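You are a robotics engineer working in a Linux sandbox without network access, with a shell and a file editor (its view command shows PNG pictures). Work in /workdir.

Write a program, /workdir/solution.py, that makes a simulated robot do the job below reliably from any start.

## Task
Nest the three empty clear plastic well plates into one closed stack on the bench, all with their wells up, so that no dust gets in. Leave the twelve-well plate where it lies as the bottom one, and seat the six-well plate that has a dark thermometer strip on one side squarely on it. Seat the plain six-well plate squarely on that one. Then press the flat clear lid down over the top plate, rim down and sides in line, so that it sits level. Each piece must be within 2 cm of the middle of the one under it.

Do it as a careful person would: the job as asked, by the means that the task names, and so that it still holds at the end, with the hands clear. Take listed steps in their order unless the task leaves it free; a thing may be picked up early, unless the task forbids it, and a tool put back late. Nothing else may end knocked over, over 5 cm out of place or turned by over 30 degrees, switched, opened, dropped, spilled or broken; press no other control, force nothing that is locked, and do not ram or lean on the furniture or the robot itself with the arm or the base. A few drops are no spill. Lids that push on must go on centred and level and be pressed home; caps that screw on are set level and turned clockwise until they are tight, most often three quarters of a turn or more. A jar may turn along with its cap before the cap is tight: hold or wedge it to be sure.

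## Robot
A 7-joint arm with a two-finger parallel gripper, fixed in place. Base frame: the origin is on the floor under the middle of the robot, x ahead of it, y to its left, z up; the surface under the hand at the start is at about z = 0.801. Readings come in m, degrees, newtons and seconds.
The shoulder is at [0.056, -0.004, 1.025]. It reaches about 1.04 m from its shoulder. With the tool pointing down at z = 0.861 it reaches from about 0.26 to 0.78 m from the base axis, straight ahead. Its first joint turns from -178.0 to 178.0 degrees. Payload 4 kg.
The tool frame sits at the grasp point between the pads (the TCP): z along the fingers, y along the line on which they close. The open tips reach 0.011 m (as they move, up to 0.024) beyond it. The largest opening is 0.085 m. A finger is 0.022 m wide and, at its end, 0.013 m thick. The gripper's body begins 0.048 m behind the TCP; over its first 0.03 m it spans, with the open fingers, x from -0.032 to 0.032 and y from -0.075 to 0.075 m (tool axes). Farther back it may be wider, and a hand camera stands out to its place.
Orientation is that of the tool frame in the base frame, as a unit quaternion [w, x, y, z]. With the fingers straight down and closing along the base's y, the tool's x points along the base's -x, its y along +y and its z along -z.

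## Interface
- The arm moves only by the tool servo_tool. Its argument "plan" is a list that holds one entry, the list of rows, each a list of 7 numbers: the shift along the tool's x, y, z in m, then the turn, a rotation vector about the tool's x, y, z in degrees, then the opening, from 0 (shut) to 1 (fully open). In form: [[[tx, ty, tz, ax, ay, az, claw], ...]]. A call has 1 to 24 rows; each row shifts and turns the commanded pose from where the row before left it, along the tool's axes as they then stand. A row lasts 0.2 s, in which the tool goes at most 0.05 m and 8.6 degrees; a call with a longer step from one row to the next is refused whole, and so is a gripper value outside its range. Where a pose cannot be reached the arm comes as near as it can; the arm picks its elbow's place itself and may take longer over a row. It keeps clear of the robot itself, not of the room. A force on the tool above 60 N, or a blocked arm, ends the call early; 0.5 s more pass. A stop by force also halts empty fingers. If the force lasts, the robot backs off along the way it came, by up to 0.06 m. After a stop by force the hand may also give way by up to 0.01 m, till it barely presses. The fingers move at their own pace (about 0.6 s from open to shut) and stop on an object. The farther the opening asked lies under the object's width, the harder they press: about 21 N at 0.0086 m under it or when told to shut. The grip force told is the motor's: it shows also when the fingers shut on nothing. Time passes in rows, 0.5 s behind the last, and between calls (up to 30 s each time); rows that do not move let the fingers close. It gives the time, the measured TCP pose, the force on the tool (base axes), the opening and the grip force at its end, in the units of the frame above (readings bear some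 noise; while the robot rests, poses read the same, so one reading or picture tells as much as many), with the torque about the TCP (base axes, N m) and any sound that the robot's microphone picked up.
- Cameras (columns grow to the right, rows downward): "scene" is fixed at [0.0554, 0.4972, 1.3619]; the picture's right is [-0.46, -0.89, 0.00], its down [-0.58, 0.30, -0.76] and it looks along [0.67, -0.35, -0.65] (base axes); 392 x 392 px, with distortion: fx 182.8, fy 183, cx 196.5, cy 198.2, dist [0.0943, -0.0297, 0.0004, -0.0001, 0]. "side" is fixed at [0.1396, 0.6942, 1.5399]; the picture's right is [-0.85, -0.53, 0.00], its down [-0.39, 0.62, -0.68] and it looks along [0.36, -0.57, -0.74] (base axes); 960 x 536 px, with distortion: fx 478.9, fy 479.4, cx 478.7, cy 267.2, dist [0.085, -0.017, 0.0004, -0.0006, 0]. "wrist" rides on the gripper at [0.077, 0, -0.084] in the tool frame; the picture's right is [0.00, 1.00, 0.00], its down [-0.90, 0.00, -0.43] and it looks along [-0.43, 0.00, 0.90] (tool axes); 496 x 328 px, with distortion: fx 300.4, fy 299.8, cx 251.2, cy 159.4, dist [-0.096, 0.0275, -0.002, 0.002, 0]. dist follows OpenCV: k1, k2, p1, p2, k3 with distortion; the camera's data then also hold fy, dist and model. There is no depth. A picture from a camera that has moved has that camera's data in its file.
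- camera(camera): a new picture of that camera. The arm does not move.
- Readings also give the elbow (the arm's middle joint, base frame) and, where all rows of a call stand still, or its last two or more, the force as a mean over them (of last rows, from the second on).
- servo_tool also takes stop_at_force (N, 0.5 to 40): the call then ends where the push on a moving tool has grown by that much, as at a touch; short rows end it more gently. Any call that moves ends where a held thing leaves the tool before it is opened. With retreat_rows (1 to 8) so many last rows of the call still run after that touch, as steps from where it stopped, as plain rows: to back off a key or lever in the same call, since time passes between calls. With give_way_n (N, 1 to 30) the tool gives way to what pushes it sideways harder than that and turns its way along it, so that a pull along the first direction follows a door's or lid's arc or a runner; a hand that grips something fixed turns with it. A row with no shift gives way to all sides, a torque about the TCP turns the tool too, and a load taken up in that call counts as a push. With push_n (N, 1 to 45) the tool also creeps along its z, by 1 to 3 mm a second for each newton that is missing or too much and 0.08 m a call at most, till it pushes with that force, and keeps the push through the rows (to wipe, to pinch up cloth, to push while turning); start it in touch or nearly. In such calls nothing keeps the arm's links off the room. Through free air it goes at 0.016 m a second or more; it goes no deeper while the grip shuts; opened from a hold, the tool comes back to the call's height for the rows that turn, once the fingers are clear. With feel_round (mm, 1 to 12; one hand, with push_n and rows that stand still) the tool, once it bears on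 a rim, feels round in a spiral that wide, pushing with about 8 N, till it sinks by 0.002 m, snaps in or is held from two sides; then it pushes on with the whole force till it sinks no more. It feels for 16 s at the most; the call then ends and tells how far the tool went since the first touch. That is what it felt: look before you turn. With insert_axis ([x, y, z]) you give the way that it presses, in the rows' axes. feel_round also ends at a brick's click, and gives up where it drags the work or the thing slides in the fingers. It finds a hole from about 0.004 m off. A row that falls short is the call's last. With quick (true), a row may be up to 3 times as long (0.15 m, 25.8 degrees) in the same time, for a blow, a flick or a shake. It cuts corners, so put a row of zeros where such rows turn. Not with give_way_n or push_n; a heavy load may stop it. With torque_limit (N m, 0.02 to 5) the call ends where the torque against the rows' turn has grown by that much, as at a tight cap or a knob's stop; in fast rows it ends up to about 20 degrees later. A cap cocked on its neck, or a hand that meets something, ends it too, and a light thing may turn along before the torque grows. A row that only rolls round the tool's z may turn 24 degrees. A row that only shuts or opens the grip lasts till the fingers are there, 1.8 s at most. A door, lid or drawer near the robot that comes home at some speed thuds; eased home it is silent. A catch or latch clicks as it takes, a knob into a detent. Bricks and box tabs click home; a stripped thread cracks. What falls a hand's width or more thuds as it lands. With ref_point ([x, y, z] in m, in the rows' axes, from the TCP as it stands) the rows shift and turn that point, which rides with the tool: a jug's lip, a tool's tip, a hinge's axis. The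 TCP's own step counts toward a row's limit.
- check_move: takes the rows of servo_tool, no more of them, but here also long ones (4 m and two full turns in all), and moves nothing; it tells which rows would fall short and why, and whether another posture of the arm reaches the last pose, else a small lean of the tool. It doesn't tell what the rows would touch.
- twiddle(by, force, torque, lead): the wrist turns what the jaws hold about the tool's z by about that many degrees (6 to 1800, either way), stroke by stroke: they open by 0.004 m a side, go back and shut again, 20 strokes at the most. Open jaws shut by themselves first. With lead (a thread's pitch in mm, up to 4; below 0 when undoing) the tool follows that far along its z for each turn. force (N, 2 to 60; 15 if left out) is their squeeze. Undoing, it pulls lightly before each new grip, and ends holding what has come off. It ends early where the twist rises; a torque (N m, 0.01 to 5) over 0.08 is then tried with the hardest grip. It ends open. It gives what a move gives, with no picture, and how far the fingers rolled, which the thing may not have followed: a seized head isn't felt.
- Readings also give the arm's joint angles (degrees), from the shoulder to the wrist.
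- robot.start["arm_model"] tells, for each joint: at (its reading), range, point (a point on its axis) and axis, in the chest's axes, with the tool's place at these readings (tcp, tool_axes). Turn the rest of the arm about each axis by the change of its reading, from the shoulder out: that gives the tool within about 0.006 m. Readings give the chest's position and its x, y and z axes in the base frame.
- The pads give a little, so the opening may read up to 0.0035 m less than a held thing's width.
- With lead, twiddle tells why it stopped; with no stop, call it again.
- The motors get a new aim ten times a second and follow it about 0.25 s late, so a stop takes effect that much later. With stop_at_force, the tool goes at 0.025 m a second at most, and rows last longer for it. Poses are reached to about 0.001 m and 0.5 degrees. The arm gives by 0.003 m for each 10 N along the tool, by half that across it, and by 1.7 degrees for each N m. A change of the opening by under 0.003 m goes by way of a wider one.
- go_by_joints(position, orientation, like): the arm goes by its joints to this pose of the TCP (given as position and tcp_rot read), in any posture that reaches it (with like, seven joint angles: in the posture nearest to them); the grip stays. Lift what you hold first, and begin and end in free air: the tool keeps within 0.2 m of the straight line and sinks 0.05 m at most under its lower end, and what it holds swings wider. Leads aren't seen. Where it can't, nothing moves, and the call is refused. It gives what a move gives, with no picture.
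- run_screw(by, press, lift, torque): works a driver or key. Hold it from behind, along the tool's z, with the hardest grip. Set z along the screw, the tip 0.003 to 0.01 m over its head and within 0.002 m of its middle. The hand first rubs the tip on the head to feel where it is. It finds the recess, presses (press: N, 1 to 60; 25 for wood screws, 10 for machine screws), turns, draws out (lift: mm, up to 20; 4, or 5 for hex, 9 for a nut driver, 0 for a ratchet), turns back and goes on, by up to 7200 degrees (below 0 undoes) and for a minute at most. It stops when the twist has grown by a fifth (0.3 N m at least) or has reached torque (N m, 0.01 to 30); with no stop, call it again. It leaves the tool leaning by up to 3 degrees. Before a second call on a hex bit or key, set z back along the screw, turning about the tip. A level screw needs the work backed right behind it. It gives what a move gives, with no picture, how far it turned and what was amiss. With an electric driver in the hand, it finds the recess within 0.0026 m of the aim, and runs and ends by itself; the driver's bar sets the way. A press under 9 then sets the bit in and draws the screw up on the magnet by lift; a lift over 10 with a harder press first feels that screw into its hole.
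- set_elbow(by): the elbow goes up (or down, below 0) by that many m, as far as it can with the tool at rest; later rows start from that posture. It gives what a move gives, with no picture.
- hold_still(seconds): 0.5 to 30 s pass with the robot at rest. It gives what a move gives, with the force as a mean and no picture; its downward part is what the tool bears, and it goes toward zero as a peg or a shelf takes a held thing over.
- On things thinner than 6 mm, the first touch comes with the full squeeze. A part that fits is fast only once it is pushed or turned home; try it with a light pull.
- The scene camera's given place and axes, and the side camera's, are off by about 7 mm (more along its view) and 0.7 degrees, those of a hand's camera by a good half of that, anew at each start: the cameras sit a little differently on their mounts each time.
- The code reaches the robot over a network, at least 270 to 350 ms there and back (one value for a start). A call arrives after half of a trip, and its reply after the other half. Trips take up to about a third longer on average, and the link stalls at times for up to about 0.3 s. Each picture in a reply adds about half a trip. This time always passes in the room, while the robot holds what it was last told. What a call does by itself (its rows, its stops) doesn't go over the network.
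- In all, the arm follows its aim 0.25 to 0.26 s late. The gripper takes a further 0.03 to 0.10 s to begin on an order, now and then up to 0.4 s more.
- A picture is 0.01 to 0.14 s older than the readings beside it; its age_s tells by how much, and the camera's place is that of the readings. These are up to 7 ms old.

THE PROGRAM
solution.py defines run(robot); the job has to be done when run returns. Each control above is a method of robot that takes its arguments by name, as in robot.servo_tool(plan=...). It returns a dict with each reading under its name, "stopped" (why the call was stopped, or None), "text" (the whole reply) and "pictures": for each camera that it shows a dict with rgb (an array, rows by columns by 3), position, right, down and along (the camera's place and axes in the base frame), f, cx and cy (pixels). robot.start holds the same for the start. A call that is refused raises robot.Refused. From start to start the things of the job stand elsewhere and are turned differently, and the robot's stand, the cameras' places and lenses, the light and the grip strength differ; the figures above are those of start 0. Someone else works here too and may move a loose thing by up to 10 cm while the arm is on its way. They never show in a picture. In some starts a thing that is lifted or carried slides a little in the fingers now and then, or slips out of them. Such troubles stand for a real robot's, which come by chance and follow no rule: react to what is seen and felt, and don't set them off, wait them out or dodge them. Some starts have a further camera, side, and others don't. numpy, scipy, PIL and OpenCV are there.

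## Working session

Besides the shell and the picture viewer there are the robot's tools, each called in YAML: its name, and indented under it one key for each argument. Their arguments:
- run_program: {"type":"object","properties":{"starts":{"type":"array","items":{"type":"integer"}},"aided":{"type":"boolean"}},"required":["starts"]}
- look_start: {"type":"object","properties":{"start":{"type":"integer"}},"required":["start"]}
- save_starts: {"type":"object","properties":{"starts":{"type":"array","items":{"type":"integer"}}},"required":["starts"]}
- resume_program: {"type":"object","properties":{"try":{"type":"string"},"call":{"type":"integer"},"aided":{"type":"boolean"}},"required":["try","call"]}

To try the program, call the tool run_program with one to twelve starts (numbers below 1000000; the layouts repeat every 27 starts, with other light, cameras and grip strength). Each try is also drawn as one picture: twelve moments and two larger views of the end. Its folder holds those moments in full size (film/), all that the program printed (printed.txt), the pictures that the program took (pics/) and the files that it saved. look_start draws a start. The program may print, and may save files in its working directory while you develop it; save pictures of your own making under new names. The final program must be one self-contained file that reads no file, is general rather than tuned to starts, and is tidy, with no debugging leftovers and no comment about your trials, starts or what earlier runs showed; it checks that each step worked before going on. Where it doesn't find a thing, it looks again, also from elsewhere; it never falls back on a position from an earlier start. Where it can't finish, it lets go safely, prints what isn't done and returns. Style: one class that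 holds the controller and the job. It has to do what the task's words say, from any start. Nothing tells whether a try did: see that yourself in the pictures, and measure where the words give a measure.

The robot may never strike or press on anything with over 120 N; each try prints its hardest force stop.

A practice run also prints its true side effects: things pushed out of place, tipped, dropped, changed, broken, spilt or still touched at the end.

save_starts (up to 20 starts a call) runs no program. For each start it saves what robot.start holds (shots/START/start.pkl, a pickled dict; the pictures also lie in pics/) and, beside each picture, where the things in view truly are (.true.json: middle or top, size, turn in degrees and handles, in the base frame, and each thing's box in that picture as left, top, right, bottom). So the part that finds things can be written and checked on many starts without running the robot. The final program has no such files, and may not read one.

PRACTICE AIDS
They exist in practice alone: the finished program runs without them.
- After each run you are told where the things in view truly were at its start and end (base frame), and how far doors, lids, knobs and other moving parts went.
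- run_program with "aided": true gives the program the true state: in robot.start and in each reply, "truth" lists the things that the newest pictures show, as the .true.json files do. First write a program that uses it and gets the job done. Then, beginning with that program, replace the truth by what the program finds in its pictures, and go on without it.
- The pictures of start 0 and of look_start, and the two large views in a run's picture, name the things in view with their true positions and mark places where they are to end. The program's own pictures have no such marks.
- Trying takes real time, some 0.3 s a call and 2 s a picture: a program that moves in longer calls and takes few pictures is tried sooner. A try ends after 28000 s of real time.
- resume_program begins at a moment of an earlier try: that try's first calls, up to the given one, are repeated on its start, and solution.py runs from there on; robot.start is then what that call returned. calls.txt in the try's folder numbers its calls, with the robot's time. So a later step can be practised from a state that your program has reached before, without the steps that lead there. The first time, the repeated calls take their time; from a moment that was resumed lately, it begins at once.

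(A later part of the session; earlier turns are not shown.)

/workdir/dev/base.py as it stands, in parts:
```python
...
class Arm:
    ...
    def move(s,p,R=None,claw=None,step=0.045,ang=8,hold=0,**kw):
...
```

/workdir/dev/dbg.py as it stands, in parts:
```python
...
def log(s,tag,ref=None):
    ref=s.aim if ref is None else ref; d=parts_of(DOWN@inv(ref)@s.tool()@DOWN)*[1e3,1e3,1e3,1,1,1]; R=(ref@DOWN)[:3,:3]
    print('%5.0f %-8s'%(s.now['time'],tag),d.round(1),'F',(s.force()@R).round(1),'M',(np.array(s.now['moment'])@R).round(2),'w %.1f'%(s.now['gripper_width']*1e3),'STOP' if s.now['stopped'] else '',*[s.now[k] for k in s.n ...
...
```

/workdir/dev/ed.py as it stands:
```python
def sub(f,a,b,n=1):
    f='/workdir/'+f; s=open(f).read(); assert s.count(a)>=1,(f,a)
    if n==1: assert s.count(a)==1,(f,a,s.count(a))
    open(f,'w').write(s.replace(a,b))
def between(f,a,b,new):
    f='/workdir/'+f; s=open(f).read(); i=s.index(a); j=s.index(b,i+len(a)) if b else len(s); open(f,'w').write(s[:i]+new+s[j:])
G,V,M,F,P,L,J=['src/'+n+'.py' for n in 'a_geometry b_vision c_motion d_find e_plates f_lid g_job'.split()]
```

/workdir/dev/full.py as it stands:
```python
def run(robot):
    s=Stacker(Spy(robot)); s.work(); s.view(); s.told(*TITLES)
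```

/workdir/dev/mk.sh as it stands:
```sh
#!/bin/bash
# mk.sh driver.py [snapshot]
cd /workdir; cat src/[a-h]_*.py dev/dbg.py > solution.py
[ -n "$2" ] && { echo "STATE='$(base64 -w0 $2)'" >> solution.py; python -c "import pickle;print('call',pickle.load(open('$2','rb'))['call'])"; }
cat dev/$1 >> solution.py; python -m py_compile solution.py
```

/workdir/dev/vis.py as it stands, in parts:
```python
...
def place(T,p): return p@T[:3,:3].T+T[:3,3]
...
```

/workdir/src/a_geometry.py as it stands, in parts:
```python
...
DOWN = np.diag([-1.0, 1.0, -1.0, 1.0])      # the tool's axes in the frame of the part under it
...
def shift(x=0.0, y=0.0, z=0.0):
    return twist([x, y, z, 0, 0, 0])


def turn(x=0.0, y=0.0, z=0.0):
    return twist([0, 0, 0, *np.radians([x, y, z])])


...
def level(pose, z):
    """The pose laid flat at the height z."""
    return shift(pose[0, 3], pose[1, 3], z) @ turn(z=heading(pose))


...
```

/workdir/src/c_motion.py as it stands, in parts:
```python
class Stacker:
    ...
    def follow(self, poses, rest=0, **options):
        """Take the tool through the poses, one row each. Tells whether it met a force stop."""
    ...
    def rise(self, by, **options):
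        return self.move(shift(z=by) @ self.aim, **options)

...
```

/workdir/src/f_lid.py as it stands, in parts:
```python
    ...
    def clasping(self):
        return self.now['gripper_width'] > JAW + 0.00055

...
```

```bash
cd /workdir; grep -E "ROLL|TAKE|tips|Trying|proud" runs/037_start16/printed.txt
```

```text
   tips 2.5 2.2 F 16.3 w 85.9
ROLL A tip 3.9   6/5.9   8/5.9  14/5.9  14/6.5  14/6.5   7/5.6   9/5.6   7/5.6   6/5.6   7/5.1   6/5.7   8/5.7
   proud 2.0 
   proud 1.7 
   tips 1.7 1.7 F 19.0 w 85.9
ROLL B tip 3.1   4/5.9   4/5.9   7/5.9  10/5.9  12/5.9  12/6.4   9/6.4   5/5.9   2/5.7   1/5.1   0/5.1  -1/5.1
   proud 1.9 
   proud 1.6 
   tips 2.4 2.6 F 17.9 w 85.9
ROLL A tip 3.2   4/5.9   6/5.9   8/5.9  12/5.9  11/6.6  12/6.6   9/6.6   7/5.9  -0/5.0  -0/5.0  -0/5.0   0/5.0
   proud 1.9 
   proud 1.6 
   tips 2.4 2.5 F 12.3 w 86.1
ROLL B tip 5.0   3/6.1   9/6.1  11/6.1  12/6.1  13/6.3  15/6.3  17/6.3  11/5.9   0/5.2  -1/5.2   1/5.2   0/5.2
   proud 1.9 
   proud 1.6 
   tips 2.5 2.7 F 12.3 w 86.1
ROLL A tip 4.6   7/6.1  11/6.1  12/6.1  13/6.1  13/6.4  15/6.4   7/5.5   9/5.5   9/5.5   8/5.5   9/5.2   7/5.2
   proud 1.8 
   proud 1.5 
   tips 2.5 1.9 F 15.3 w 86.2
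ROLL B tip 3.8   5/6.2   6/6.2  11/6.2  11/6.2  11/6.2  12/6.5  11/6.5   6/6.0   0/5.2  -0/5.2  -0/5.2   0/5.2
   proud 2.2 
   proud 1.9 
   tips 1.9 1.5 F 17.5 w 85.9
ROLL A tip 2.8   5/5.9   6/5.9  12/5.9  10/5.9  12/6.5  12/6.5   9/6.5   5/5.8   0/5.2   0/5.2  -0/5.2  -0/5.2
   proud 1.9 
   proud 1.6 
   tips 2.3 2.3 F 13.2 w 85.9
ROLL B tip 3.8   4/5.9   7/5.9   7/5.9  10/5.9  11/5.9  12/6.5  12/6.5   5/5.9   2/5.6   0/5.2   0/5.2   0/5.2
   proud 1.9 
   proud 1.6 
   tips 2.3 2.1 F 12.4 w 85.9
ROLL A tip 4.7   6/5.7   9/5.7   9/5.7  11/5.7  12/6.5   9/5.7   8/5.7   8/5.7   8/5.6   7/5.7   7/5.2   6/5.2
   proud 1.9 
   proud 1.6 
   tips 2.2 2.2 F 12.3 w 86.2
ROLL B tip 3.3   7/6.2   6/6.2   9/6.2   9/6.2  11/6.2  13/6.5  11/6.5   4/6.3   2/5.8  -0/5.3  -0/5.3  -0/5.3
   proud 2.0 
   proud 1.7 
   tips 2.6 2.3 F 13.5 w 86.0
ROLL A tip 3.5   5/6.0   6/6.0  10/6.0  10/6.0  10/6.0  12/6.3   8/6.3   5/5.9   1/5.1  -1/5.1  -0/5.1   0/5.1
   proud 1.9 
   proud 1.6 
   tips 2.7 2.0 F 15.8 w 86.1
ROLL B tip 2.9   4/6.1   3/6.1   7/6.1  10/6.1  11/6.1  12/6.2  11/6.2   4/6.1   2/5.3   1/5.1  -0/5.1  -0/5.1
   proud 2.0 
   proud 1.7 
   tips 2.3 2.1 F 17.1 w 85.7
ROLL A tip 3.5   7/5.7   7/5.7   9/5.7  12/5.7  13/6.2  12/6.2  10/6.2   6/5.3   0/5.2  -0/5.2  -0/5.2  -0/5.2
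   proud 2.1 
   proud 1.8 
   tips 2.7 2.5 F 17.0 w 86.0
ROLL B tip 3.2   5/6.0   7/6.0   9/6.0  10/6.0  11/6.0  12/6.3   8/6.3   5/5.9   2/5.8  -1/5.2   1/5.2   0/5.2
   proud 2.1 
   proud 1.8 
```

```bash
cd /workdir; cat > /tmp/e.py <<'E'
exec(open('dev/ed.py').read())
between(L,"        self.follow([hinge @ shift(y=-0.002","    def square_lid",'''        start = self.aim
        rolled = [hinge @ shift(y=-0.002 * angle / 25) @ turn(x=-angle) @ inv(hinge) @ start for angle in range(2, 26)]
        if self.follow(rolled, stop_at_force=25):
            self.move(start, step=0.003, swing=2)
            raise RuntimeError('the lid stuck in the jaws')
        self.log('rolled')  #D
        self.move(self.aim @ shift(z=-0.02), step=0.003)
        self.move(hinge @ shift(y=0.012) @ inv(hinge) @ self.aim, step=0.004)
        self.rise(0.055)
        self.move(level(self.aim, self.aim[2, 3]) @ DOWN)
        if self.clasping():
            raise RuntimeError('the lid stayed in the jaws')
        self.held, self.place['lid'] = None, lid

''')
E
python /tmp/e.py; dev/mk.sh full.py
```

```text
(no output)
```

run_program:
  starts: [18,19,22,23,24,25,26]
  aided: true

```text
start 18: the program ran to its end; ended at 6456 s after 3577 calls; force stops 0; side effects: plate tipped; plate on the floor; plate was dropped, not set down; picture: runs/038_start18/film.png
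truly, at the start (base frame, m): six-well plate with thermometer strip middle [0.462, 0.402, 0.81], turned -106.0 degrees; twelve-well plate middle [0.483, 0.104, 0.81], turned 138.0 degrees; six-well plate middle [0.629, 0.156, 0.81], turned 33.0 degrees; well plate lid middle [0.686, -0.054, 0.805], turned 168.0 degrees; print head lever middle [0.5, 0.631, 0.994], turned to -0.0 degrees (shut 0.0, open 85.0); apply button middle [0.542, 0.346, 0.834], slid to -0.0 (shut 0.0, open 0.004); feed button middle [0.569, 0.319, 0.834], slid to -0.0 (shut 0.0, open 0.004); reset button middle [0.595, 0.293, 0.834], slid to -0.0 (shut 0.0, open 0.004); printer cover middle [0.644, 0.52, 1.012], turned to -0.0 degrees (shut 0.0, open 165.0)
truly, at the end (base frame, m): six-well plate with thermometer strip middle [0.487, 0.104, 0.828], turned -41.0 degrees; twelve-well plate middle [0.487, 0.105, 0.81], turned 139.0 degrees; six-well plate middle [0.45, -0.17, 0.01], turned -124.0 degrees; well plate lid middle [0.686, -0.054, 0.805], turned 168.0 degrees
truly, parts that move: print head lever turns from 0 (shut) to 85 (open) degrees: -0 at the start, -0 to -0 on the way, -0 at the end; apply button slides from 0 (shut) to 4 (open) mm: -0 at the start, -0 to -0 on the way, -0 at the end; feed button slides from 0 (shut) to 4 (open) mm: -0 at the start, -0 to -0 on the way, -0 at the end; reset button slides from 0 (shut) to 4 (open) mm: -0 at the start, -0 to -0 on the way, -0 at the end; printer cover turns from 0 (shut) to 165 (open) degrees: -0 at the start, -0 to -0 on the way, -0 at the end; labeller power switch turns from 0 (shut) to 60 (open) degrees: 60 at the start, 60 to 60 on the way, 60 at the end; read button slides from 0 (shut) to 4 (open) mm: -0 at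 the start, -0 to -0 on the way, -0 at the end; liner rewind knob turns from 0 (shut) to 360 (open) degrees: 0 at the start, 0 to 0 on the way, 0 at the end
09 0.  ]
   strip [0.05 0.  ] [7.09 0.  ]
   inspect strip 0.72 [630.1 155.6 800.   33.3] t0
   strip [0.   0.01] [0.   2.29]
   strip [0.   0.01] [2.   2.29]
   inspect strip 0.67 [462.4 402.4 800.   73.8] t0
   strip [0.05 0.  ] [5.09 0.  ]
   strip [0.05 0.  ] [7.09 0.  ]
   strip [0.05 0.  ] [5.54 0.  ]
   strip [0.05 0.  ] [7.08 0.  ]
   strip [0.05 0.  ] [7.08 0.  ]
SHORT [ 0.01 -0.   -0.01  1.06  0.44 -0.39] [31.5, 47.0, 33.8, 68.3, -24.2, 71.5, -145.2]
Trying again: the arm fell short of a pose.
   at 6113.7 [626.8 149.4 898.5  33.7] 0.0853
      TRUE strip [462 402 810] -106.0 t0 [0.8, 0.82] plain [629 156 810] 33.0 t0 [0.8, 0.82] lid [686 -54 805] 168.0 t0 [0.8, 0.81]
   inspect strip 0.77 [630.  155.8 800.   33.3] t0
   strip [0.   0.01] [2.25 2.14]
   inspect strip 0.72 [462.4 402.5 800.   73.8] t0
   strip [0.06 0.36] [3.54 1.2 ]
   strip [0.05 0.36] [5.54 1.2 ]
   strip [0.04 0.19] [3.54 2.2 ]
   strip [0.04 0.19] [5.31 2.2 ]
   strip [0.04 0.19] [3.77 2.2 ]
   pinch 29.60
   grasp 0.72 [  1.27   0.13 -29.71  -0.03  -0.2   -0.11]
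   inspect twelve 0.45 [483.6 104.3 800.  138.2] t0
   grasp 0.64 [  1.33   0.17 -29.66  -0.02  -0.25  -0.07]
 6189 press    [-3.3 -5.8 -0.1 -0.1 -0.1  0.2] F [0.5 0.6 4.5] M [0.11 0.03 0.04] w 11.9 
   misfit 0.42 0.55 [-0.08  0.09  0.01  0.11  0.13  0.12]
== stacked strip 6197.9
   inspect plain 0.76 [630.1 155.7 800.   33.3] t0
   pinch 30.00
   grasp 0.71 [ -0.7    0.19 -30.28   0.34   0.01  -0.1 ]
   inspect strip 0.38 [487.2 104.9 818.  138.5] t0
   inspect strip 0.35 [487.4 104.9 818.  138.5] t0
   inspect strip 0.36 [487.4 105.  818.  138.5] t0
   inspect strip 0.35 [487.4 104.6 818.  138.5] t0
   inspect strip 0.35 [487.4 104.8 818.  138.5] t0
   inspect strip 0.36 [487.4 105.  818.  138.4] t0
Trying again: the move was stopped: stopped in row 17: the held thing left the tool; the commanded pose is now the measured one.
   at 6267.2 [ 443.4 -111.3  958.6   37.5] 0.0
      TRUE strip [487 104 828] -41.0 t0 [0.818, 0.838] plain [ 451 -170   14] -124.0 t179 [0.002, 0.025] lid [686 -54 805] 168.0 t0 [0.8, 0.81]
   inspect plain
   inspect plain 0.34 [488.9 108.9 819.3 -41.9] t12
   inspect plain 0.36 [484.2 105.3 815.1 140.4] t7
Not finished, since the plain six-well plate was not found. Not on the stack: plain six-well plate, lid.
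      TRUE twelve [487 105 810] 139.0 t0 [0.8, 0.82] strip [487 104 828] -41.0 t0 [0.818, 0.838] plain [ 450 -170   10] -124.0 t180 [0.0, 0.02] lid [686 -54 805] 168.0 t0 [0.8, 0.81]

start 19: the program ran to its end; ended at 317 s after 173 calls; force stops 0; side effects: none; picture: runs/038_start19/film.png
truly, at the start (base frame, m): six-well plate with thermometer strip middle [0.494, 0.418, 0.81], turned -21.0 degrees; twelve-well plate middle [0.53, 0.115, 0.81], turned -40.0 degrees; six-well plate middle [0.688, 0.154, 0.811], turned 52.0 degrees; well plate lid middle [0.669, -0.081, 0.805], turned -135.0 degrees; apply button middle [0.578, 0.31, 0.834], slid to -0.0 (shut 0.0, open 0.004); feed button middle [0.604, 0.284, 0.834], slid to -0.0 (shut 0.0, open 0.004); printer cover middle [0.679, 0.485, 1.012], turned to -0.0 degrees (shut 0.0, open 165.0); print head lever middle [0.536, 0.595, 0.994], turned to -0.0 degrees (shut 0.0, open 85.0); reset button middle [0.631, 0.257, 0.834], slid to -0.0 (shut 0.0, open 0.004); labeller power switch middle [0.657, 0.231, 0.839], turned to 60.0 degrees (shut 0.0, open 60.0); ribbon supply knob middle [0.676, 0.561, 1.054], turned to 0.0 degrees (shut 0.0, open 360.0); ribbon take-up knob middle [0.609, 0.626, 1.053], turned to 0.0 degrees (shut 0.0, open 360.0); print head middle [0.596, 0.643, 0.961], slid to -0.0 (shut 0.0, open 0.01); liner rewind knob middle [0.71, 0.528, 0.916], turned to 0.0 degrees (shut 0.0, open 360.0); label reel middle [0.765, 0.494, 1.012], turned -45.0 degrees
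truly, at the end (base frame, m): six-well plate with thermometer strip middle [0.539, 0.122, 0.828], turned -40.0 degrees; twelve-well plate middle [0.539, 0.122, 0.81], turned -40.0 degrees; six-well plate middle [0.539, 0.122, 0.846], turned 140.0 degrees; well plate lid middle [0.54, 0.122, 0.854], turned -40.0 degrees; labeller power switch middle [0.657, 0.231, 0.839], turned to 60.0 degrees (shut 0.0, open 60.0); reset button middle [0.631, 0.257, 0.834], slid to -0.0 (shut 0.0, open 0.004); feed button middle [0.604, 0.284, 0.834], slid to -0.0 (shut 0.0, open 0.004); apply button middle [0.578, 0.31, 0.834], slid to -0.0 (shut 0.0, open 0.004); printer cover middle [0.679, 0.485, 1.012], turned to -0.0 degrees (shut 0.0, open 165.0)
truly, parts that move: apply button slides from 0 (shut) to 4 (open) mm: -0 at the start, -0 to -0 on the way, -0 at the end; feed button slides from 0 (shut) to 4 (open) mm: -0 at the start, -0 to -0 on the way, -0 at the end; printer cover turns from 0 (shut) to 165 (open) degrees: -0 at the start, -0 to -0 on the way, -0 at the end; print head lever turns from 0 (shut) to 85 (open) degrees: -0 at the start, -0 to -0 on the way, -0 at the end; reset button slides from 0 (shut) to 4 (open) mm: -0 at the start, -0 to -0 on the way, -0 at the end; labeller power switch turns from 0 (shut) to 60 (open) degrees: 60 at the start, 60 to 60 on the way, 60 at the end; ribbon supply knob turns from 0 (shut) to 360 (open) degrees: 0 at the start, 0 to 0 on the way, 0 at the end; ribbon take-up knob turns from 0 (shut) to 360 (open) degrees: 0 at the start, 0 to 0 on the way, 0 at the end
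5  -0.33  -0.06]
   inspect twelve 0.53 [529.9 115.9 800.  140.4] t0
   grasp 0.72 [ -0.21   0.65 -30.81  -0.06  -0.29  -0.06]
   76 press    [-3.4 -2.7  0.1  0.  -0.1 -0.1] F [-0.5  0.6  4.1] M [-0.22  0.04 -0.01] w 11.9 
   misfit 0.50 0.71 [ 0.13 -0.02 -0.12 -0.02  0.17 -0.04]
== stacked strip 86.2
   inspect plain 0.69 [688.5 155.  800.   51.8] t0
   pinch 30.60
   grasp 0.77 [ -0.43   0.72 -29.84  -0.09  -1.    -0.12]
   inspect strip 0.52 [528.5 116.1 818.  140.3] t0
   grasp 0.69 [ -0.33   0.8  -29.85  -0.05  -0.98  -0.08]
  156 press    [ 4.5  4.4  0.4  0.1  0.  -0.1] F [0.4 0.9 4.2] M [-0.   -0.11  0.  ] w 12.6 
   misfit 0.43 0.69 [ 0.03  0.01  0.11 -0.07  0.21 -0.06]
== stacked plain 165.1
   inspect lid 0.91 [669.  -80.  800.   44.6] t0
   tips 2.5 2.7 F 18.6 w 85.9
   inspect plain 0.61 [526.8 117.4 836.  140.2] t0
   grasp 0.60 [  0.22  -0.42 -12.88  -1.37   0.2    0.25]
  219 on       [ 0.3 -0.6  3.3 -0.1  0.1  0.3] F [0.4 0.3 0.1] M [-0.02  0.02 -0.02] w 85.9 
Trying again: the lid stuck in the jaws.
   at 224.5 [514.3 110.9 872.  139.9] 0.0859
      TRUE strip [530 117 828] -40.0 t0 [0.818, 0.838] plain [530 117 846] 140.0 t0 [0.836, 0.857] lid [514 111 861] -40.0 t1 [0.855, 0.868]
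   inspect plain 0.58 [529.8 117.7 836.  140.3] t0
   grasp 0.52 [  0.52   0.64 -16.02  -0.88   1.21   0.22]
  237 on       [ 1.1 -0.5 -0.3  0.2  0.1 -0. ] F [-0.8 -0.4  2.1] M [ 0.08  0.16 -0.01] w 85.9 
Trying again: the lid stuck in the jaws.
   at 242.6 [519.6 110.5 872.1 140.2] 0.0859
      TRUE strip [533 118 828] -40.0 t0 [0.818, 0.838] plain [533 118 846] 140.0 t0 [0.836, 0.857] lid [519 111 861] -39.0 t3 [0.853, 0.869]
   inspect plain 0.61 [532.7 119.  836.  140.2] t0
   grasp 0.55 [  0.24   0.55 -16.54  -2.05   3.26   0.26]
  258 on       [-1.   0.5 -0.1 -0.3  0.   0. ] F [ 0.4 -0.8  2.5] M [-0.    0.06 -0.01] w 85.9 
  263 rolled   [-0.1 -0.6  1.  -0.  -0.   0.3] F [-0.2 -0.6  0.9] M [-0.02 -0.03 -0.03] w 85.3 
      TRUE lid [523 113 860] -41.0 t7 [0.847, 0.874] plain [536 120 846] 140.0 t0 [0.836, 0.857]
   inspect plain 0.64 [536.  120.7 836.  140.1] t0
   inspect plain 0.58 [538.5 122.3 836.  140.1] t0
   proud 2.0 
   proud 1.7 
      TRUE lid [540 122 854] -40.0 t0 [0.849, 0.859] plain [539 122 846] 140.0 t0 [0.836, 0.857]
== stacked lid 312.0
The stack is closed.
      TRUE twelve [539 122 810] -40.0 t0 [0.8, 0.82] strip [539 122 828] -40.0 t0 [0.818, 0.838] plain [539 122 846] 140.0 t0 [0.836, 0.857] lid [540 122 854] -40.0 t0 [0.849, 0.859]

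start 22: the program ran to its end; ended at 295 s after 159 calls; force stops 0; side effects: none; picture: runs/038_start22/film.png
truly, at the start (base frame, m): six-well plate with thermometer strip middle [0.423, 0.364, 0.81], turned -81.0 degrees; twelve-well plate middle [0.59, 0.087, 0.81], turned -169.0 degrees; six-well plate middle [0.711, 0.176, 0.81], turned -40.0 degrees; well plate lid middle [0.745, -0.114, 0.805], turned 49.0 degrees; apply button middle [0.542, 0.346, 0.834], slid to -0.0 (shut 0.0, open 0.004); feed button middle [0.569, 0.319, 0.834], slid to -0.0 (shut 0.0, open 0.004); reset button middle [0.595, 0.293, 0.834], slid to -0.0 (shut 0.0, open 0.004); print head lever middle [0.5, 0.631, 0.994], turned to -0.0 degrees (shut 0.0, open 85.0); labeller power switch middle [0.621, 0.267, 0.839], turned to 60.0 degrees (shut 0.0, open 60.0); printer cover middle [0.644, 0.521, 1.012], turned to -0.0 degrees (shut 0.0, open 165.0)
truly, at the end (base frame, m): six-well plate with thermometer strip middle [0.588, 0.085, 0.828], turned -169.0 degrees; twelve-well plate middle [0.588, 0.085, 0.81], turned -169.0 degrees; six-well plate middle [0.588, 0.085, 0.846], turned -169.0 degrees; well plate lid middle [0.589, 0.085, 0.854], turned -169.0 degrees; labeller power switch middle [0.621, 0.267, 0.839], turned to 60.0 degrees (shut 0.0, open 60.0); reset button middle [0.595, 0.293, 0.834], slid to -0.0 (shut 0.0, open 0.004); feed button middle [0.569, 0.319, 0.834], slid to -0.0 (shut 0.0, open 0.004); apply button middle [0.542, 0.346, 0.834], slid to -0.0 (shut 0.0, open 0.004)
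truly, parts that move: apply button slides from 0 (shut) to 4 (open) mm: -0 at the start, -0 to -0 on the way, -0 at the end; feed button slides from 0 (shut) to 4 (open) mm: -0 at the start, -0 to -0 on the way, -0 at the end; reset button slides from 0 (shut) to 4 (open) mm: -0 at the start, -0 to -0 on the way, -0 at the end; print head lever turns from 0 (shut) to 85 (open) degrees: -0 at the start, -0 to -0 on the way, -0 at the end; labeller power switch turns from 0 (shut) to 60 (open) degrees: 60 at the start, 60 to 60 on the way, 60 at the end; printer cover turns from 0 (shut) to 165 (open) degrees: -0 at the start, -0 to -0 on the way, -0 at the end; read button slides from 0 (shut) to 4 (open) mm: -0 at the start, -0 to -0 on the way, -0 at the end; shaker power switch turns from 0 (shut) to 60 (open) degrees: -0 at the start, -0 to -0 on the way, -0 at the end
   inspect twelve 0.66 [587.  92. 800.  11.] t0
   cal [ 4.22  0.51 -4.21] [-0.14  0.43  0.26] [0.59 0.48 0.51 0.47]
   inspect strip 0.65 [710.1 176.1 800.  140. ] t0
   strip [0.   0.01] [0.03 0.31]
   strip [0.06 0.01] [0.68 0.31]
   strip [0.06 0.03] [0.68 2.31]
   strip [0.06 0.02] [0.68 3.09]
   strip [0.05 0.02] [1.42 3.09]
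   inspect strip 0.65 [422.6 364.5 800.   99.1] t0
   strip [0.14 0.  ] [0.42 0.  ]
   strip [0.39 0.  ] [2.42 0.  ]
   pinch 31.50
   grasp 0.65 [ -0.08  -0.36 -31.62  -0.06  -0.4   -0.08]
   inspect twelve 0.49 [589.   86.9 800.   10.9] t0
   grasp 0.64 [ -0.1   -0.19 -31.54   0.11  -0.46   0.04]
  115 press    [-4.4 -4.9  0.   0.  -0.1 -0.2] F [ 0.9 -0.1  3.9] M [-0.03 -0.14 -0.  ] w 12.3 
   misfit 0.44 0.64 [ 0.15  0.09  0.01  0.26 -0.15  0.08]
== stacked strip 124.3
   inspect plain 0.61 [710.3 176.  800.  140. ] t0
   pinch 31.50
   grasp 0.74 [ -0.27  -0.32 -31.52   0.02  -0.25  -0.03]
   inspect strip 0.42 [587.7  86.7 818.   10.6] t0
   grasp 0.60 [ -0.23  -0.22 -31.42   0.05  -0.33   0.02]
  159 press    [ 3.4  5.5  0.3  0.2 -0.3 -0.1] F [0.6 0.3 4.4] M [-0.05 -0.19 -0.  ] w 12.3 
   misfit 0.33 0.57 [-0.37 -0.13  0.33  0.43 -0.2   0.01]
== stacked plain 168.4
   inspect lid 0.64 [ 743.9 -113.5  800.    49.3] t0
   tips 2.7 2.4 F 14.9 w 85.9
   inspect plain 0.43 [585.4  87.4 836.   10.5] t0
   grasp 0.52 [  1.34  -0.19 -15.59  -1.05   0.29   0.37]
  235 on       [-0.3 -0.3  0.3  0.2  0.2 -0.3] F [ 0.3 -0.   2.6] M [ 0.04 -0.03 -0.03] w 85.9 
  240 rolled   [-0.3  0.4  2.7  0.5  0.3  0.3] F [1.4 3.2 6. ] M [ 0.27 -0.01 -0.03] w 85.1 
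      TRUE lid [579  98 860] -169.0 t7 [0.847, 0.874] plain [587  86 846] -169.0 t0 [0.836, 0.857]
   inspect plain 0.45 [586.3  86.5 836.   10.8] t0
   inspect plain 0.52 [586.9  85.  836.   11. ] t0
   proud 1.9 
   proud 1.7 
      TRUE lid [589  85 854] -169.0 t0 [0.849, 0.859] plain [588  85 846] -169.0 t0 [0.836, 0.857]
== stacked lid 289.8
The stack is closed.
      TRUE twelve [588  85 810] -169.0 t0 [0.8, 0.82] strip [588  85 828] -169.0 t0 [0.818, 0.838] plain [588  85 846] -169.0 t0 [0.836, 0.857] lid [589  85 854] -169.0 t0 [0.849, 0.859]

start 23: the program ran to its end; ended at 352 s after 191 calls; force stops 0; side effects: none; picture: runs/038_start23/film.png
truly, at the start (base frame, m): six-well plate with thermometer strip middle [0.375, 0.453, 0.81], turned 112.0 degrees; twelve-well plate middle [0.358, 0.151, 0.81], turned 116.0 degrees; six-well plate middle [0.667, 0.129, 0.81], turned 128.0 degrees; well plate lid middle [0.713, -0.208, 0.805], turned -113.0 degrees; apply button middle [0.507, 0.31, 0.834], slid to -0.0 (shut 0.0, open 0.004); feed button middle [0.534, 0.284, 0.834], slid to -0.0 (shut 0.0, open 0.004); reset button middle [0.56, 0.257, 0.834], slid to -0.0 (shut 0.0, open 0.004); labeller power switch middle [0.586, 0.231, 0.839], turned to 60.0 degrees (shut 0.0, open 60.0); printer cover middle [0.608, 0.485, 1.012], turned to -0.0 degrees (shut 0.0, open 165.0); ribbon supply knob middle [0.605, 0.561, 1.054], turned to 0.0 degrees (shut 0.0, open 360.0); print head lever middle [0.465, 0.595, 0.994], turned to -0.0 degrees (shut 0.0, open 85.0); label reel middle [0.694, 0.494, 1.012], turned -45.0 degrees; liner rewind knob middle [0.639, 0.528, 0.916], turned to 0.0 degrees (shut 0.0, open 360.0); ribbon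 take-up knob middle [0.538, 0.626, 1.053], turned to 0.0 degrees (shut 0.0, open 360.0); print head middle [0.526, 0.643, 0.961], slid to -0.0 (shut 0.0, open 0.01)
truly, at the end (base frame, m): six-well plate with thermometer strip middle [0.356, 0.151, 0.828], turned 116.0 degrees; twelve-well plate middle [0.356, 0.151, 0.81], turned 116.0 degrees; six-well plate middle [0.356, 0.151, 0.846], turned 116.0 degrees; well plate lid middle [0.356, 0.15, 0.854], turned -64.0 degrees; feed button middle [0.534, 0.284, 0.834], slid to -0.0 (shut 0.0, open 0.004); reset button middle [0.56, 0.257, 0.834], slid to -0.0 (shut 0.0, open 0.004); apply button middle [0.507, 0.31, 0.834], slid to -0.0 (shut 0.0, open 0.004); labeller power switch middle [0.586, 0.231, 0.839], turned to 60.0 degrees (shut 0.0, open 60.0); printer cover middle [0.608, 0.485, 1.012], turned to -0.0 degrees (shut 0.0, open 165.0); liner rewind knob middle [0.639, 0.528, 0.916], turned to 0.0 degrees (shut 0.0, open 360.0); label reel middle [0.694, 0.494, 1.012], turned -45.0 degrees; ribbon supply knob middle [0.605, 0.561, 1.054], turned to 0.0 degrees (shut 0.0, open 360.0); print head lever middle [0.465, 0.595, 0.994], turned to -0.0 degrees (shut 0.0, open 85.0); ribbon take-up knob middle [0.538, 0.626, 1.053], turned to 0.0 degrees (shut 0.0, open 360.0); print head middle [0.526, 0.643, 0.961], slid to -0.0 (shut 0.0, open 0.01)
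truly, parts that move: apply button slides from 0 (shut) to 4 (open) mm: -0 at the start, -0 to -0 on the way, -0 at the end; feed button slides from 0 (shut) to 4 (open) mm: -0 at the start, -0 to -0 on the way, -0 at the end; reset button slides from 0 (shut) to 4 (open) mm: -0 at the start, -0 to -0 on the way, -0 at the end; labeller power switch turns from 0 (shut) to 60 (open) degrees: 60 at the start, 60 to 60 on the way, 60 at the end; printer cover turns from 0 (shut) to 165 (open) degrees: -0 at the start, -0 to -0 on the way, -0 at the end; ribbon supply knob turns from 0 (shut) to 360 (open) degrees: 0 at the start, 0 to 0 on the way, 0 at the end; print head lever turns from 0 (shut) to 85 (open) degrees: -0 at the start, -0 to -0 on the way, -0 at the end; liner rewind knob turns from 0 (shut) to 360 (open) degrees: 0 at the start, 0 to 0 on the way, 0 at the end
5  -0.04]
Trying again: the move was stopped: stopped in row 6: the held thing left the tool; the commanded pose is now the measured one.
   at 81.0 [352.8 162.4 909.5 116.2] 0.0
      TRUE strip [340 180 830] 127.0 t0 [0.82, 0.84] plain [667 129 810] 128.0 t0 [0.8, 0.82] lid [ 713 -208  805] -113.0 t0 [0.8, 0.81]
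   inspect strip 0.69 [340.3 180.1 820.3 127.4] t0
   inspect strip 0.71 [339.9 180.3 820.1 127.4] t0
   pinch 32.08
   grasp 0.78 [ -1.29   0.71 -32.45  -0.01   0.25  -0.25]
   inspect twelve 0.61 [358.4 151.8 800.  116.1] t0
   grasp 0.77 [ -1.22   0.67 -32.49  -0.1    0.11  -0.23]
  121 press    [ 4.2  4.5 -0.3  0.4  0.   0.2] F [-0.   0.9  4.8] M [ 0.02 -0.03 -0.01] w 12.5 
   misfit 0.57 0.72 [ 0.03  0.04  0.26 -0.05 -0.05  0.04]
== stacked strip 129.4
   inspect plain 0.75 [666.7 129.9 800.  128.1] t0
   pinch 31.50
   grasp 0.80 [ -0.31   0.56 -31.96   0.18  -0.08  -0.02]
   inspect strip 0.61 [357.3 152.7 818.  116.3] t0
   grasp 0.72 [ -0.3    0.53 -32.03   0.08   0.03  -0.05]
  199 press    [-3.4 -3.9  0.1  0.   0.1 -0.1] F [-0.1 -0.8  4.3] M [-0.03 -0.02 -0.  ] w 12.2 
   misfit 0.53 0.79 [-0.18  0.02  0.22  0.04 -0.01  0.04]
== stacked plain 207.4
   inspect lid 0.82 [ 713.  -207.2  800.    67.2] t0
   tips 0.8 1.5 F 0.0 w 85.5
Trying again: the lid did not come up with the fingers.
   at 239.4 [ 715.4 -207.1  832.3   67.4] 0.0855
      TRUE strip [355 154 828] 116.0 t0 [0.818, 0.838] plain [355 154 846] 116.0 t0 [0.836, 0.857] lid [ 714 -113  805] -112.0 t0 [0.8, 0.81]
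   inspect lid 0.80 [ 714.1 -112.   800.    68.3] t0
   inspect lid 0.92 [ 714.1 -112.4  800.    68.4] t0
   tips 2.7 2.5 F 11.1 w 86.1
   inspect plain 0.63 [355.3 154.3 836.  116.3] t0
   grasp 0.53 [ -2.72   0.6  -16.27  -0.89   0.14   0.24]
  293 on       [ 0.2  0.9 -0.8  0.   0.2 -0. ] F [ 0.1 -0.   2.2] M [ 0.03 -0.    0.02] w 86.1 
  299 rolled   [-0.6 -0.7  3.1  0.4 -0.2 -0.2] F [-0.8  1.8  7.5] M [0.3  0.02 0.01] w 85.3 
      TRUE lid [364 167 860] -63.0 t7 [0.847, 0.874] plain [355 153 846] 116.0 t0 [0.836, 0.857]
   inspect plain 0.61 [355.6 154.  836.  116.3] t0
   inspect plain 0.69 [356.5 151.7 836.  116.1] t0
   proud 2.0 
   proud 1.7 
      TRUE lid [356 150 854] -64.0 t0 [0.849, 0.859] plain [356 151 846] 116.0 t0 [0.836, 0.857]
== stacked lid 347.3
The stack is closed.
      TRUE twelve [356 151 810] 116.0 t0 [0.8, 0.82] strip [356 151 828] 116.0 t0 [0.818, 0.838] plain [356 151 846] 116.0 t0 [0.836, 0.857] lid [356 150 854] -64.0 t0 [0.849, 0.859]

start 24: the program ran to its end; ended at 334 s after 181 calls; force stops 0; side effects: none; picture: runs/038_start24/film.png
truly, at the start (base frame, m): six-well plate with thermometer strip middle [0.289, 0.526, 0.81], turned 126.0 degrees; twelve-well plate middle [0.424, 0.117, 0.81], turned -147.0 degrees; six-well plate middle [0.633, 0.193, 0.81], turned 79.0 degrees; well plate lid middle [0.71, -0.15, 0.805], turned -99.0 degrees; apply button middle [0.507, 0.381, 0.834], slid to -0.0 (shut 0.0, open 0.004); feed button middle [0.533, 0.355, 0.834], slid to -0.0 (shut 0.0, open 0.004); reset button middle [0.56, 0.328, 0.834], slid to -0.0 (shut 0.0, open 0.004); print head lever middle [0.465, 0.666, 0.994], turned to -0.0 degrees (shut 0.0, open 85.0); labeller power switch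 middle [0.586, 0.302, 0.839], turned to 60.0 degrees (shut 0.0, open 60.0); printer cover middle [0.608, 0.556, 1.012], turned to -0.0 degrees (shut 0.0, open 165.0); ribbon supply knob middle [0.605, 0.632, 1.054], turned to 0.0 degrees (shut 0.0, open 360.0); ribbon take-up knob middle [0.538, 0.697, 1.053], turned to 0.0 degrees (shut 0.0, open 360.0); print head middle [0.525, 0.714, 0.961], slid to -0.0 (shut 0.0, open 0.01); liner rewind knob middle [0.639, 0.599, 0.916], turned to 0.0 degrees (shut 0.0, open 360.0); label reel middle [0.694, 0.565, 1.012], turned -45.0 degrees
truly, at the end (base frame, m): six-well plate with thermometer strip middle [0.424, 0.116, 0.828], turned -147.0 degrees; twelve-well plate middle [0.425, 0.116, 0.81], turned -147.0 degrees; six-well plate middle [0.424, 0.116, 0.846], turned -147.0 degrees; well plate lid middle [0.423, 0.116, 0.854], turned -147.0 degrees; labeller power switch middle [0.586, 0.302, 0.839], turned to 60.0 degrees (shut 0.0, open 60.0); reset button middle [0.56, 0.328, 0.834], slid to -0.0 (shut 0.0, open 0.004); feed button middle [0.533, 0.355, 0.834], slid to -0.0 (shut 0.0, open 0.004); apply button middle [0.507, 0.381, 0.834], slid to -0.0 (shut 0.0, open 0.004); printer cover middle [0.608, 0.556, 1.012], turned to -0.0 degrees (shut 0.0, open 165.0)
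truly, parts that move: apply button slides from 0 (shut) to 4 (open) mm: -0 at the start, -0 to -0 on the way, -0 at the end; feed button slides from 0 (shut) to 4 (open) mm: -0 at the start, -0 to -0 on the way, -0 at the end; reset button slides from 0 (shut) to 4 (open) mm: -0 at the start, -0 to -0 on the way, -0 at the end; print head lever turns from 0 (shut) to 85 (open) degrees: -0 at the start, -0 to -0 on the way, -0 at the end; labeller power switch turns from 0 (shut) to 60 (open) degrees: 60 at the start, 60 to 60 on the way, 60 at the end; printer cover turns from 0 (shut) to 165 (open) degrees: -0 at the start, -0 to -0 on the way, -0 at the end; ribbon supply knob turns from 0 (shut) to 360 (open) degrees: 0 at the start, 0 to 0 on the way, 0 at the end; ribbon take-up knob turns from 0 (shut) to 360 (open) degrees: 0 at the start, 0 to 0 on the way, 0 at the end
9] t0
   strip [0. 0.] [0.   0.17]
   strip [0.14 0.  ] [2.   0.17]
   strip [0.14 0.  ] [2.   0.23]
   strip [0.14 0.  ] [2.   0.99]
   strip [0.14 0.  ] [2.08 0.99]
   inspect strip 0.69 [289.3 524.7 800.  125.6] t0
   strip [0.01 0.  ] [0.04 0.11]
   strip [0.4 0. ] [2.04 0.11]
   pinch 32.40
   grasp 0.72 [  0.61  -0.38 -32.54  -0.2    0.05   0.02]
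Trying again: the move was stopped: stopped in row 8: the held thing left the tool; the commanded pose is now the measured one.
   at 119.2 [245.4 424.8 909.3 125.6] 0.0
      TRUE strip [277 503 810] 123.0 t0 [0.8, 0.82] plain [633 193 810] 79.0 t0 [0.8, 0.82] lid [ 710 -150  805] -99.0 t0 [0.8, 0.81]
   inspect strip 0.72 [276.6 502.1 800.  122.5] t0
   inspect strip 0.64 [276.9 501.8 800.  122.6] t0
   strip [0.4 0. ] [2.87 0.07]
   pinch 30.50
   grasp 0.75 [  0.73  -0.27 -30.71   0.32  -0.07   0.02]
   inspect twelve 0.59 [424.1 116.3 800.   32.6] t0
   grasp 0.65 [  0.87  -0.28 -30.65   0.33  -0.24   0.04]
  162 press    [-4.5 -4.6  0.  -0.   0.1  0.2] F [1.  0.1 4.7] M [ 0.   -0.11 -0.02] w 12.0 
   misfit 0.59 0.75 [ 0.06 -0.02  0.22 -0.19 -0.13  0.01]
== stacked strip 171.2
   inspect plain 0.87 [633.  192.6 800.   79. ] t0
   pinch 30.30
   grasp 0.80 [  1.48  -0.32 -30.34   0.05   0.19   0.08]
   inspect strip 0.58 [425.1 116.8 818.   32.8] t0
   grasp 0.64 [  1.62  -0.33 -30.27   0.09  -0.02   0.06]
  212 press    [ 3.8  3.9  0.   0.3  0.2 -0.2] F [ 1.2 -0.1  4.3] M [-0.1   0.02 -0.02] w 12.8 
   misfit 0.48 0.77 [-0.26 -0.02  0.36 -0.23 -0.12  0.05]
== stacked plain 220.6
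   inspect lid 0.74 [ 710.7 -150.2  800.    80.8] t0
   tips 2.8 2.6 F 17.1 w 85.8
   inspect plain 0.65 [426.4 115.6 836.   32.4] t0
   grasp 0.63 [  0.61  -0.19 -15.07   0.64  -0.69  -0.58]
  274 on       [-0.3 -0.8  0.7 -0.2 -0.2 -0. ] F [-0.6  0.3  1.7] M [-0.12  0.01 -0.02] w 85.8 
  280 rolled   [-0.1  0.9 -0.1 -0.3  0.3  0.4] F [-0.5 -0.1  0.7] M [ 0.06 -0.03 -0.01] w 85.3 
      TRUE lid [440 107 860] -145.0 t7 [0.847, 0.874] plain [426 117 846] -147.0 t0 [0.836, 0.857]
   inspect plain 0.60 [426.6 115.8 836.   32.6] t0
   inspect plain 0.65 [424.5 115.  836.   32.9] t0
   proud 1.9 
   proud 1.6 
      TRUE lid [423 116 854] -147.0 t0 [0.849, 0.859] plain [424 116 846] -147.0 t0 [0.836, 0.857]
== stacked lid 328.5
The stack is closed.
      TRUE twelve [425 116 810] -147.0 t0 [0.8, 0.82] strip [424 116 828] -147.0 t0 [0.818, 0.838] plain [424 116 846] -147.0 t0 [0.836, 0.857] lid [423 116 854] -147.0 t0 [0.849, 0.859]

start 25: the program ran to its end; ended at 286 s after 149 calls; force stops 0; side effects: none; picture: runs/038_start25/film.png
truly, at the start (base frame, m): six-well plate with thermometer strip middle [0.41, 0.397, 0.81], turned -25.0 degrees; twelve-well plate middle [0.382, 0.151, 0.81], turned -58.0 degrees; six-well plate middle [0.667, 0.159, 0.81], turned 41.0 degrees; well plate lid middle [0.673, -0.166, 0.805], turned -151.0 degrees; reset button middle [0.595, 0.293, 0.834], slid to -0.0 (shut 0.0, open 0.004); labeller power switch middle [0.621, 0.267, 0.839], turned to 60.0 degrees (shut 0.0, open 60.0); feed button middle [0.569, 0.319, 0.834], slid to -0.0 (shut 0.0, open 0.004); apply button middle [0.542, 0.346, 0.834], slid to -0.0 (shut 0.0, open 0.004); printer cover middle [0.644, 0.521, 1.012], turned to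 -0.0 degrees (shut 0.0, open 165.0); label reel middle [0.73, 0.529, 1.012], turned -45.0 degrees; liner rewind knob middle [0.674, 0.563, 0.916], turned to 0.0 degrees (shut 0.0, open 360.0); ribbon supply knob middle [0.64, 0.597, 1.054], turned to 0.0 degrees (shut 0.0, open 360.0); print head lever middle [0.5, 0.631, 0.994], turned to -0.0 degrees (shut 0.0, open 85.0)
truly, at the end (base frame, m): six-well plate with thermometer strip middle [0.373, 0.153, 0.828], turned -59.0 degrees; twelve-well plate middle [0.374, 0.153, 0.81], turned -59.0 degrees; six-well plate middle [0.374, 0.153, 0.846], turned 121.0 degrees; well plate lid middle [0.372, 0.153, 0.854], turned -59.0 degrees; feed button middle [0.569, 0.319, 0.834], slid to -0.0 (shut 0.0, open 0.004); reset button middle [0.595, 0.293, 0.834], slid to -0.0 (shut 0.0, open 0.004); apply button middle [0.542, 0.346, 0.834], slid to -0.0 (shut 0.0, open 0.004); labeller power switch middle [0.621, 0.267, 0.839], turned to 60.0 degrees (shut 0.0, open 60.0); printer cover middle [0.644, 0.521, 1.012], turned to -0.0 degrees (shut 0.0, open 165.0); liner rewind knob middle [0.674, 0.563, 0.916], turned to 0.0 degrees (shut 0.0, open 360.0); label reel middle [0.73, 0.529, 1.012], turned -45.0 degrees; print head lever middle [0.5, 0.631, 0.994], turned to -0.0 degrees (shut 0.0, open 85.0); ribbon supply knob middle [0.64, 0.597, 1.054], turned to 0.0 degrees (shut 0.0, open 360.0)
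truly, parts that move: reset button slides from 0 (shut) to 4 (open) mm: -0 at the start, -0 to -0 on the way, -0 at the end; labeller power switch turns from 0 (shut) to 60 (open) degrees: 60 at the start, 60 to 60 on the way, 60 at the end; feed button slides from 0 (shut) to 4 (open) mm: -0 at the start, -0 to -0 on the way, -0 at the end; apply button slides from 0 (shut) to 4 (open) mm: -0 at the start, -0 to -0 on the way, -0 at the end; printer cover turns from 0 (shut) to 165 (open) degrees: -0 at the start, -0 to -0 on the way, -0 at the end; liner rewind knob turns from 0 (shut) to 360 (open) degrees: 0 at the start, 0 to 0 on the way, 0 at the end; ribbon supply knob turns from 0 (shut) to 360 (open) degrees: 0 at the start, 0 to 0 on the way, 0 at the end; print head lever turns from 0 (shut) to 85 (open) degrees: -0 at the start, -0 to -0 on the way, -0 at the end
   inspect twelve 0.83 [375.5 153.6 800.  121.4] t0
   cal [1.56 4.47 2.69] [0.13 0.68 0.21] [0.8  0.73 0.77 0.76]
   inspect strip 0.76 [409.2 397.6 800.  154.5] t0
   strip [0. 0.] [0.   0.63]
   strip [0.4 0. ] [1.35 0.63]
   strip [0.4  0.01] [1.35 2.63]
   strip [0.4  0.01] [1.35 2.88]
   strip [0.4  0.01] [2.47 3.83]
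   pinch 30.60
   grasp 0.81 [ -0.97   0.11 -30.58   0.12   0.25  -0.09]
   inspect twelve 0.63 [381.2 151.5 800.  121.5] t0
   grasp 0.74 [ -0.98   0.07 -30.56   0.02   0.26  -0.1 ]
   76 press    [-4.1 -3.4  0.2 -0.1  0.2  0. ] F [ 0.1 -0.3  4.3] M [-0.02  0.02  0.06] w 11.8 
   misfit 0.64 0.81 [ 0.05  0.04 -0.09  0.06  0.08  0.02]
== stacked strip 85.0
   inspect plain 0.88 [665.9 159.3 800.   41.1] t0
   pinch 31.20
   grasp 0.79 [ -0.05   0.26 -31.19   0.11   0.12   0.23]
   inspect strip 0.56 [378.5 150.1 818.  121.6] t0
   grasp 0.77 [ -0.06   0.25 -31.29   0.01   0.29   0.04]
  156 press    [ 5.1  5.4  0.3  0.2  0.1 -0.1] F [0.3 1.4 4.5] M [-0.05  0.03  0.02] w 12.2 
   misfit 0.44 0.72 [-0.19  0.01  0.15  0.14  0.2  -0.01]
== stacked plain 165.1
   inspect lid 0.85 [ 671.7 -165.8  800.    29.1] t0
   tips 2.4 2.6 F 20.4 w 85.8
   inspect plain 0.64 [377.2 151.7 836.  121.4] t0
   grasp 0.72 [ -0.28   0.27 -14.93  -0.32   0.75  -0.07]
  226 on       [-0.1  0.4  0.1 -0.  -0.   0.2] F [ 0.5 -0.2  2.2] M [ 0.02 -0.    0.01] w 85.8 
  232 rolled   [ 0.2  0.1 -0.8  0.4  0.3 -0.1] F [-0.1 -0.2 -0.6] M [ 0.03 -0.01 -0.01] w 85.5 
      TRUE lid [390 155 861] -60.0 t7 [0.847, 0.874] plain [377 151 846] 121.0 t0 [0.836, 0.857]
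   inspect plain 0.66 [376.4 151.2 836.  121.1] t0
   inspect plain 0.62 [372.5 152.7 836.  121. ] t0
   proud 2.1 
   proud 1.8 
      TRUE lid [372 153 854] -59.0 t0 [0.849, 0.859] plain [374 153 846] 121.0 t0 [0.836, 0.857]
== stacked lid 281.2
The stack is closed.
      TRUE twelve [374 153 810] -59.0 t0 [0.8, 0.82] strip [373 153 828] -59.0 t0 [0.818, 0.838] plain [374 153 846] 121.0 t0 [0.836, 0.857] lid [372 153 854] -59.0 t0 [0.849, 0.859]

start 26: the program ran to its end; ended at 376 s after 204 calls; force stops 0; side effects: none; picture: runs/038_start26/film.png
truly, at the start (base frame, m): six-well plate with thermometer strip middle [0.493, 0.421, 0.81], turned 10.0 degrees; twelve-well plate middle [0.525, 0.009, 0.81], turned 60.0 degrees; six-well plate middle [0.66, 0.123, 0.81], turned -24.0 degrees; well plate lid middle [0.697, -0.083, 0.805], turned -4.0 degrees
truly, at the end (base frame, m): six-well plate with thermometer strip middle [0.534, 0.013, 0.828], turned -120.0 degrees; twelve-well plate middle [0.534, 0.013, 0.81], turned 60.0 degrees; six-well plate middle [0.534, 0.013, 0.846], turned -120.0 degrees; well plate lid middle [0.535, 0.013, 0.854], turned -120.0 degrees; labeller power switch middle [0.657, 0.231, 0.839], turned to 60.0 degrees (shut 0.0, open 60.0); reset button middle [0.631, 0.258, 0.834], slid to -0.0 (shut 0.0, open 0.004); feed button middle [0.604, 0.284, 0.834], slid to -0.0 (shut 0.0, open 0.004); apply button middle [0.578, 0.311, 0.834], slid to -0.0 (shut 0.0, open 0.004)
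truly, parts that move: apply button slides from 0 (shut) to 4 (open) mm: -0 at the start, -0 to -0 on the way, -0 at the end; feed button slides from 0 (shut) to 4 (open) mm: -0 at the start, -0 to -0 on the way, -0 at the end; print head lever turns from 0 (shut) to 85 (open) degrees: -0 at the start, -0 to -0 on the way, -0 at the end; reset button slides from 0 (shut) to 4 (open) mm: -0 at the start, -0 to -0 on the way, -0 at the end; labeller power switch turns from 0 (shut) to 60 (open) degrees: 60 at the start, 60 to 60 on the way, 60 at the end; printer cover turns from 0 (shut) to 165 (open) degrees: -0 at the start, -0 to -0 on the way, -0 at the end; read button slides from 0 (shut) to 4 (open) mm: -0 at the start, -0 to -0 on the way, -0 at the end; liner rewind knob turns from 0 (shut) to 360 (open) degrees: 0 at the start, 0 to 0 on the way, 0 at the end
-0.13   0.25  -0.02]
   inspect twelve 0.47 [526.2   9.1 800.   60.2] t0
   grasp 0.63 [  1.11   0.29 -32.26  -0.21   0.2    0.03]
  133 press    [-3.6 -4.9 -0.1  0.  -0.1 -0.1] F [ 0.8 -0.7  4.1] M [-0.06  0.04  0.03] w 12.6 
   misfit 0.40 0.62 [0.03 0.13 0.17 0.2  0.06 0.05]
== stacked strip 142.2
   inspect plain 0.66 [660.5 122.5 800.  155.9] t0
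   pinch 31.90
   grasp 0.71 [ -0.14   0.29 -31.97  -0.14   0.2   -0.11]
Trying again: the move was stopped: stopped in row 7: the held thing left the tool; the commanded pose is now the measured one.
   at 165.6 [569.7 101.2 910.3 -23.8] 0.0
      TRUE strip [526  12 828] -120.0 t0 [0.818, 0.838] plain [645 116 810] -23.0 t0 [0.8, 0.82] lid [697 -83 805] -4.0 t0 [0.8, 0.81]
   inspect plain 0.50 [645.6 116.1 800.  156.7] t0
   inspect plain 0.64 [645.3 116.1 800.  156.8] t0
   pinch 31.80
   grasp 0.75 [  0.3    0.25 -31.91  -0.14   0.39  -0.  ]
   inspect strip 0.49 [526.6  11.4 818.   59.9] t0
   grasp 0.56 [  0.78   0.25 -34.64  -0.28  -0.01   0.02]
  200 press    [4.9 3.3 0.2 0.1 0.  0.1] F [ 0.7 -1.1  4.2] M [-0.05 -0.03  0.01] w 12.0 
   misfit 0.32 0.62 [-0.    0.09  0.28  0.01  0.16  0.07]
== stacked plain 209.4
   inspect lid 0.74 [697.8 -83.  800.  175.9] t0
   tips 4.6 4.8 F 23.7 w 85.8
Trying again: the lid did not come up with the fingers.
   at 252.7 [696.9 -91.4 839.2  -4.2] 0.0848
      TRUE strip [529  12 828] -120.0 t0 [0.818, 0.838] plain [529  12 846] -120.0 t0 [0.836, 0.857] lid [ 735 -123  805] -3.0 t0 [0.8, 0.81]
   inspect lid 0.52 [ 736.1 -122.8  799.    -2.6] t0
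   inspect lid 0.68 [ 735.7 -122.7  800.   177.3] t0
   tips 2.1 1.7 F 17.2 w 86.0
   inspect plain 0.50 [529.4  11.9 836.   60. ] t0
   grasp 0.76 [  4.43   0.49 -14.42  -0.74   0.73  -0.  ]
  314 on       [ 1.7 -0.1  0.2 -0.  -0.1  0.2] F [-0.1 -0.3 -0. ] M [ 0.06 -0.01 -0.  ] w 86.0 
  320 rolled   [-1.6 -0.3  0.8 -0.   0.3 -0.1] F [-0.4  0.8  0.1] M [-0.06 -0.01  0.02] w 84.8 
      TRUE lid [515  14 860] -118.0 t7 [0.847, 0.874] plain [530  12 846] -120.0 t0 [0.836, 0.857]
   inspect plain 0.52 [530.8  11.5 836.   60. ] t0
   inspect plain 0.47 [534.1  12.1 836.   59.9] t0
   proud 2.0 
   proud 1.7 
      TRUE lid [535  13 854] -120.0 t0 [0.849, 0.859] plain [534  13 846] -120.0 t0 [0.836, 0.857]
== stacked lid 372.0
The stack is closed.
      TRUE twelve [534  13 810] 60.0 t0 [0.8, 0.82] strip [534  13 828] -120.0 t0 [0.818, 0.838] plain [534  13 846] -120.0 t0 [0.836, 0.857] lid [535  13 854] -120.0 t0 [0.849, 0.859]
```

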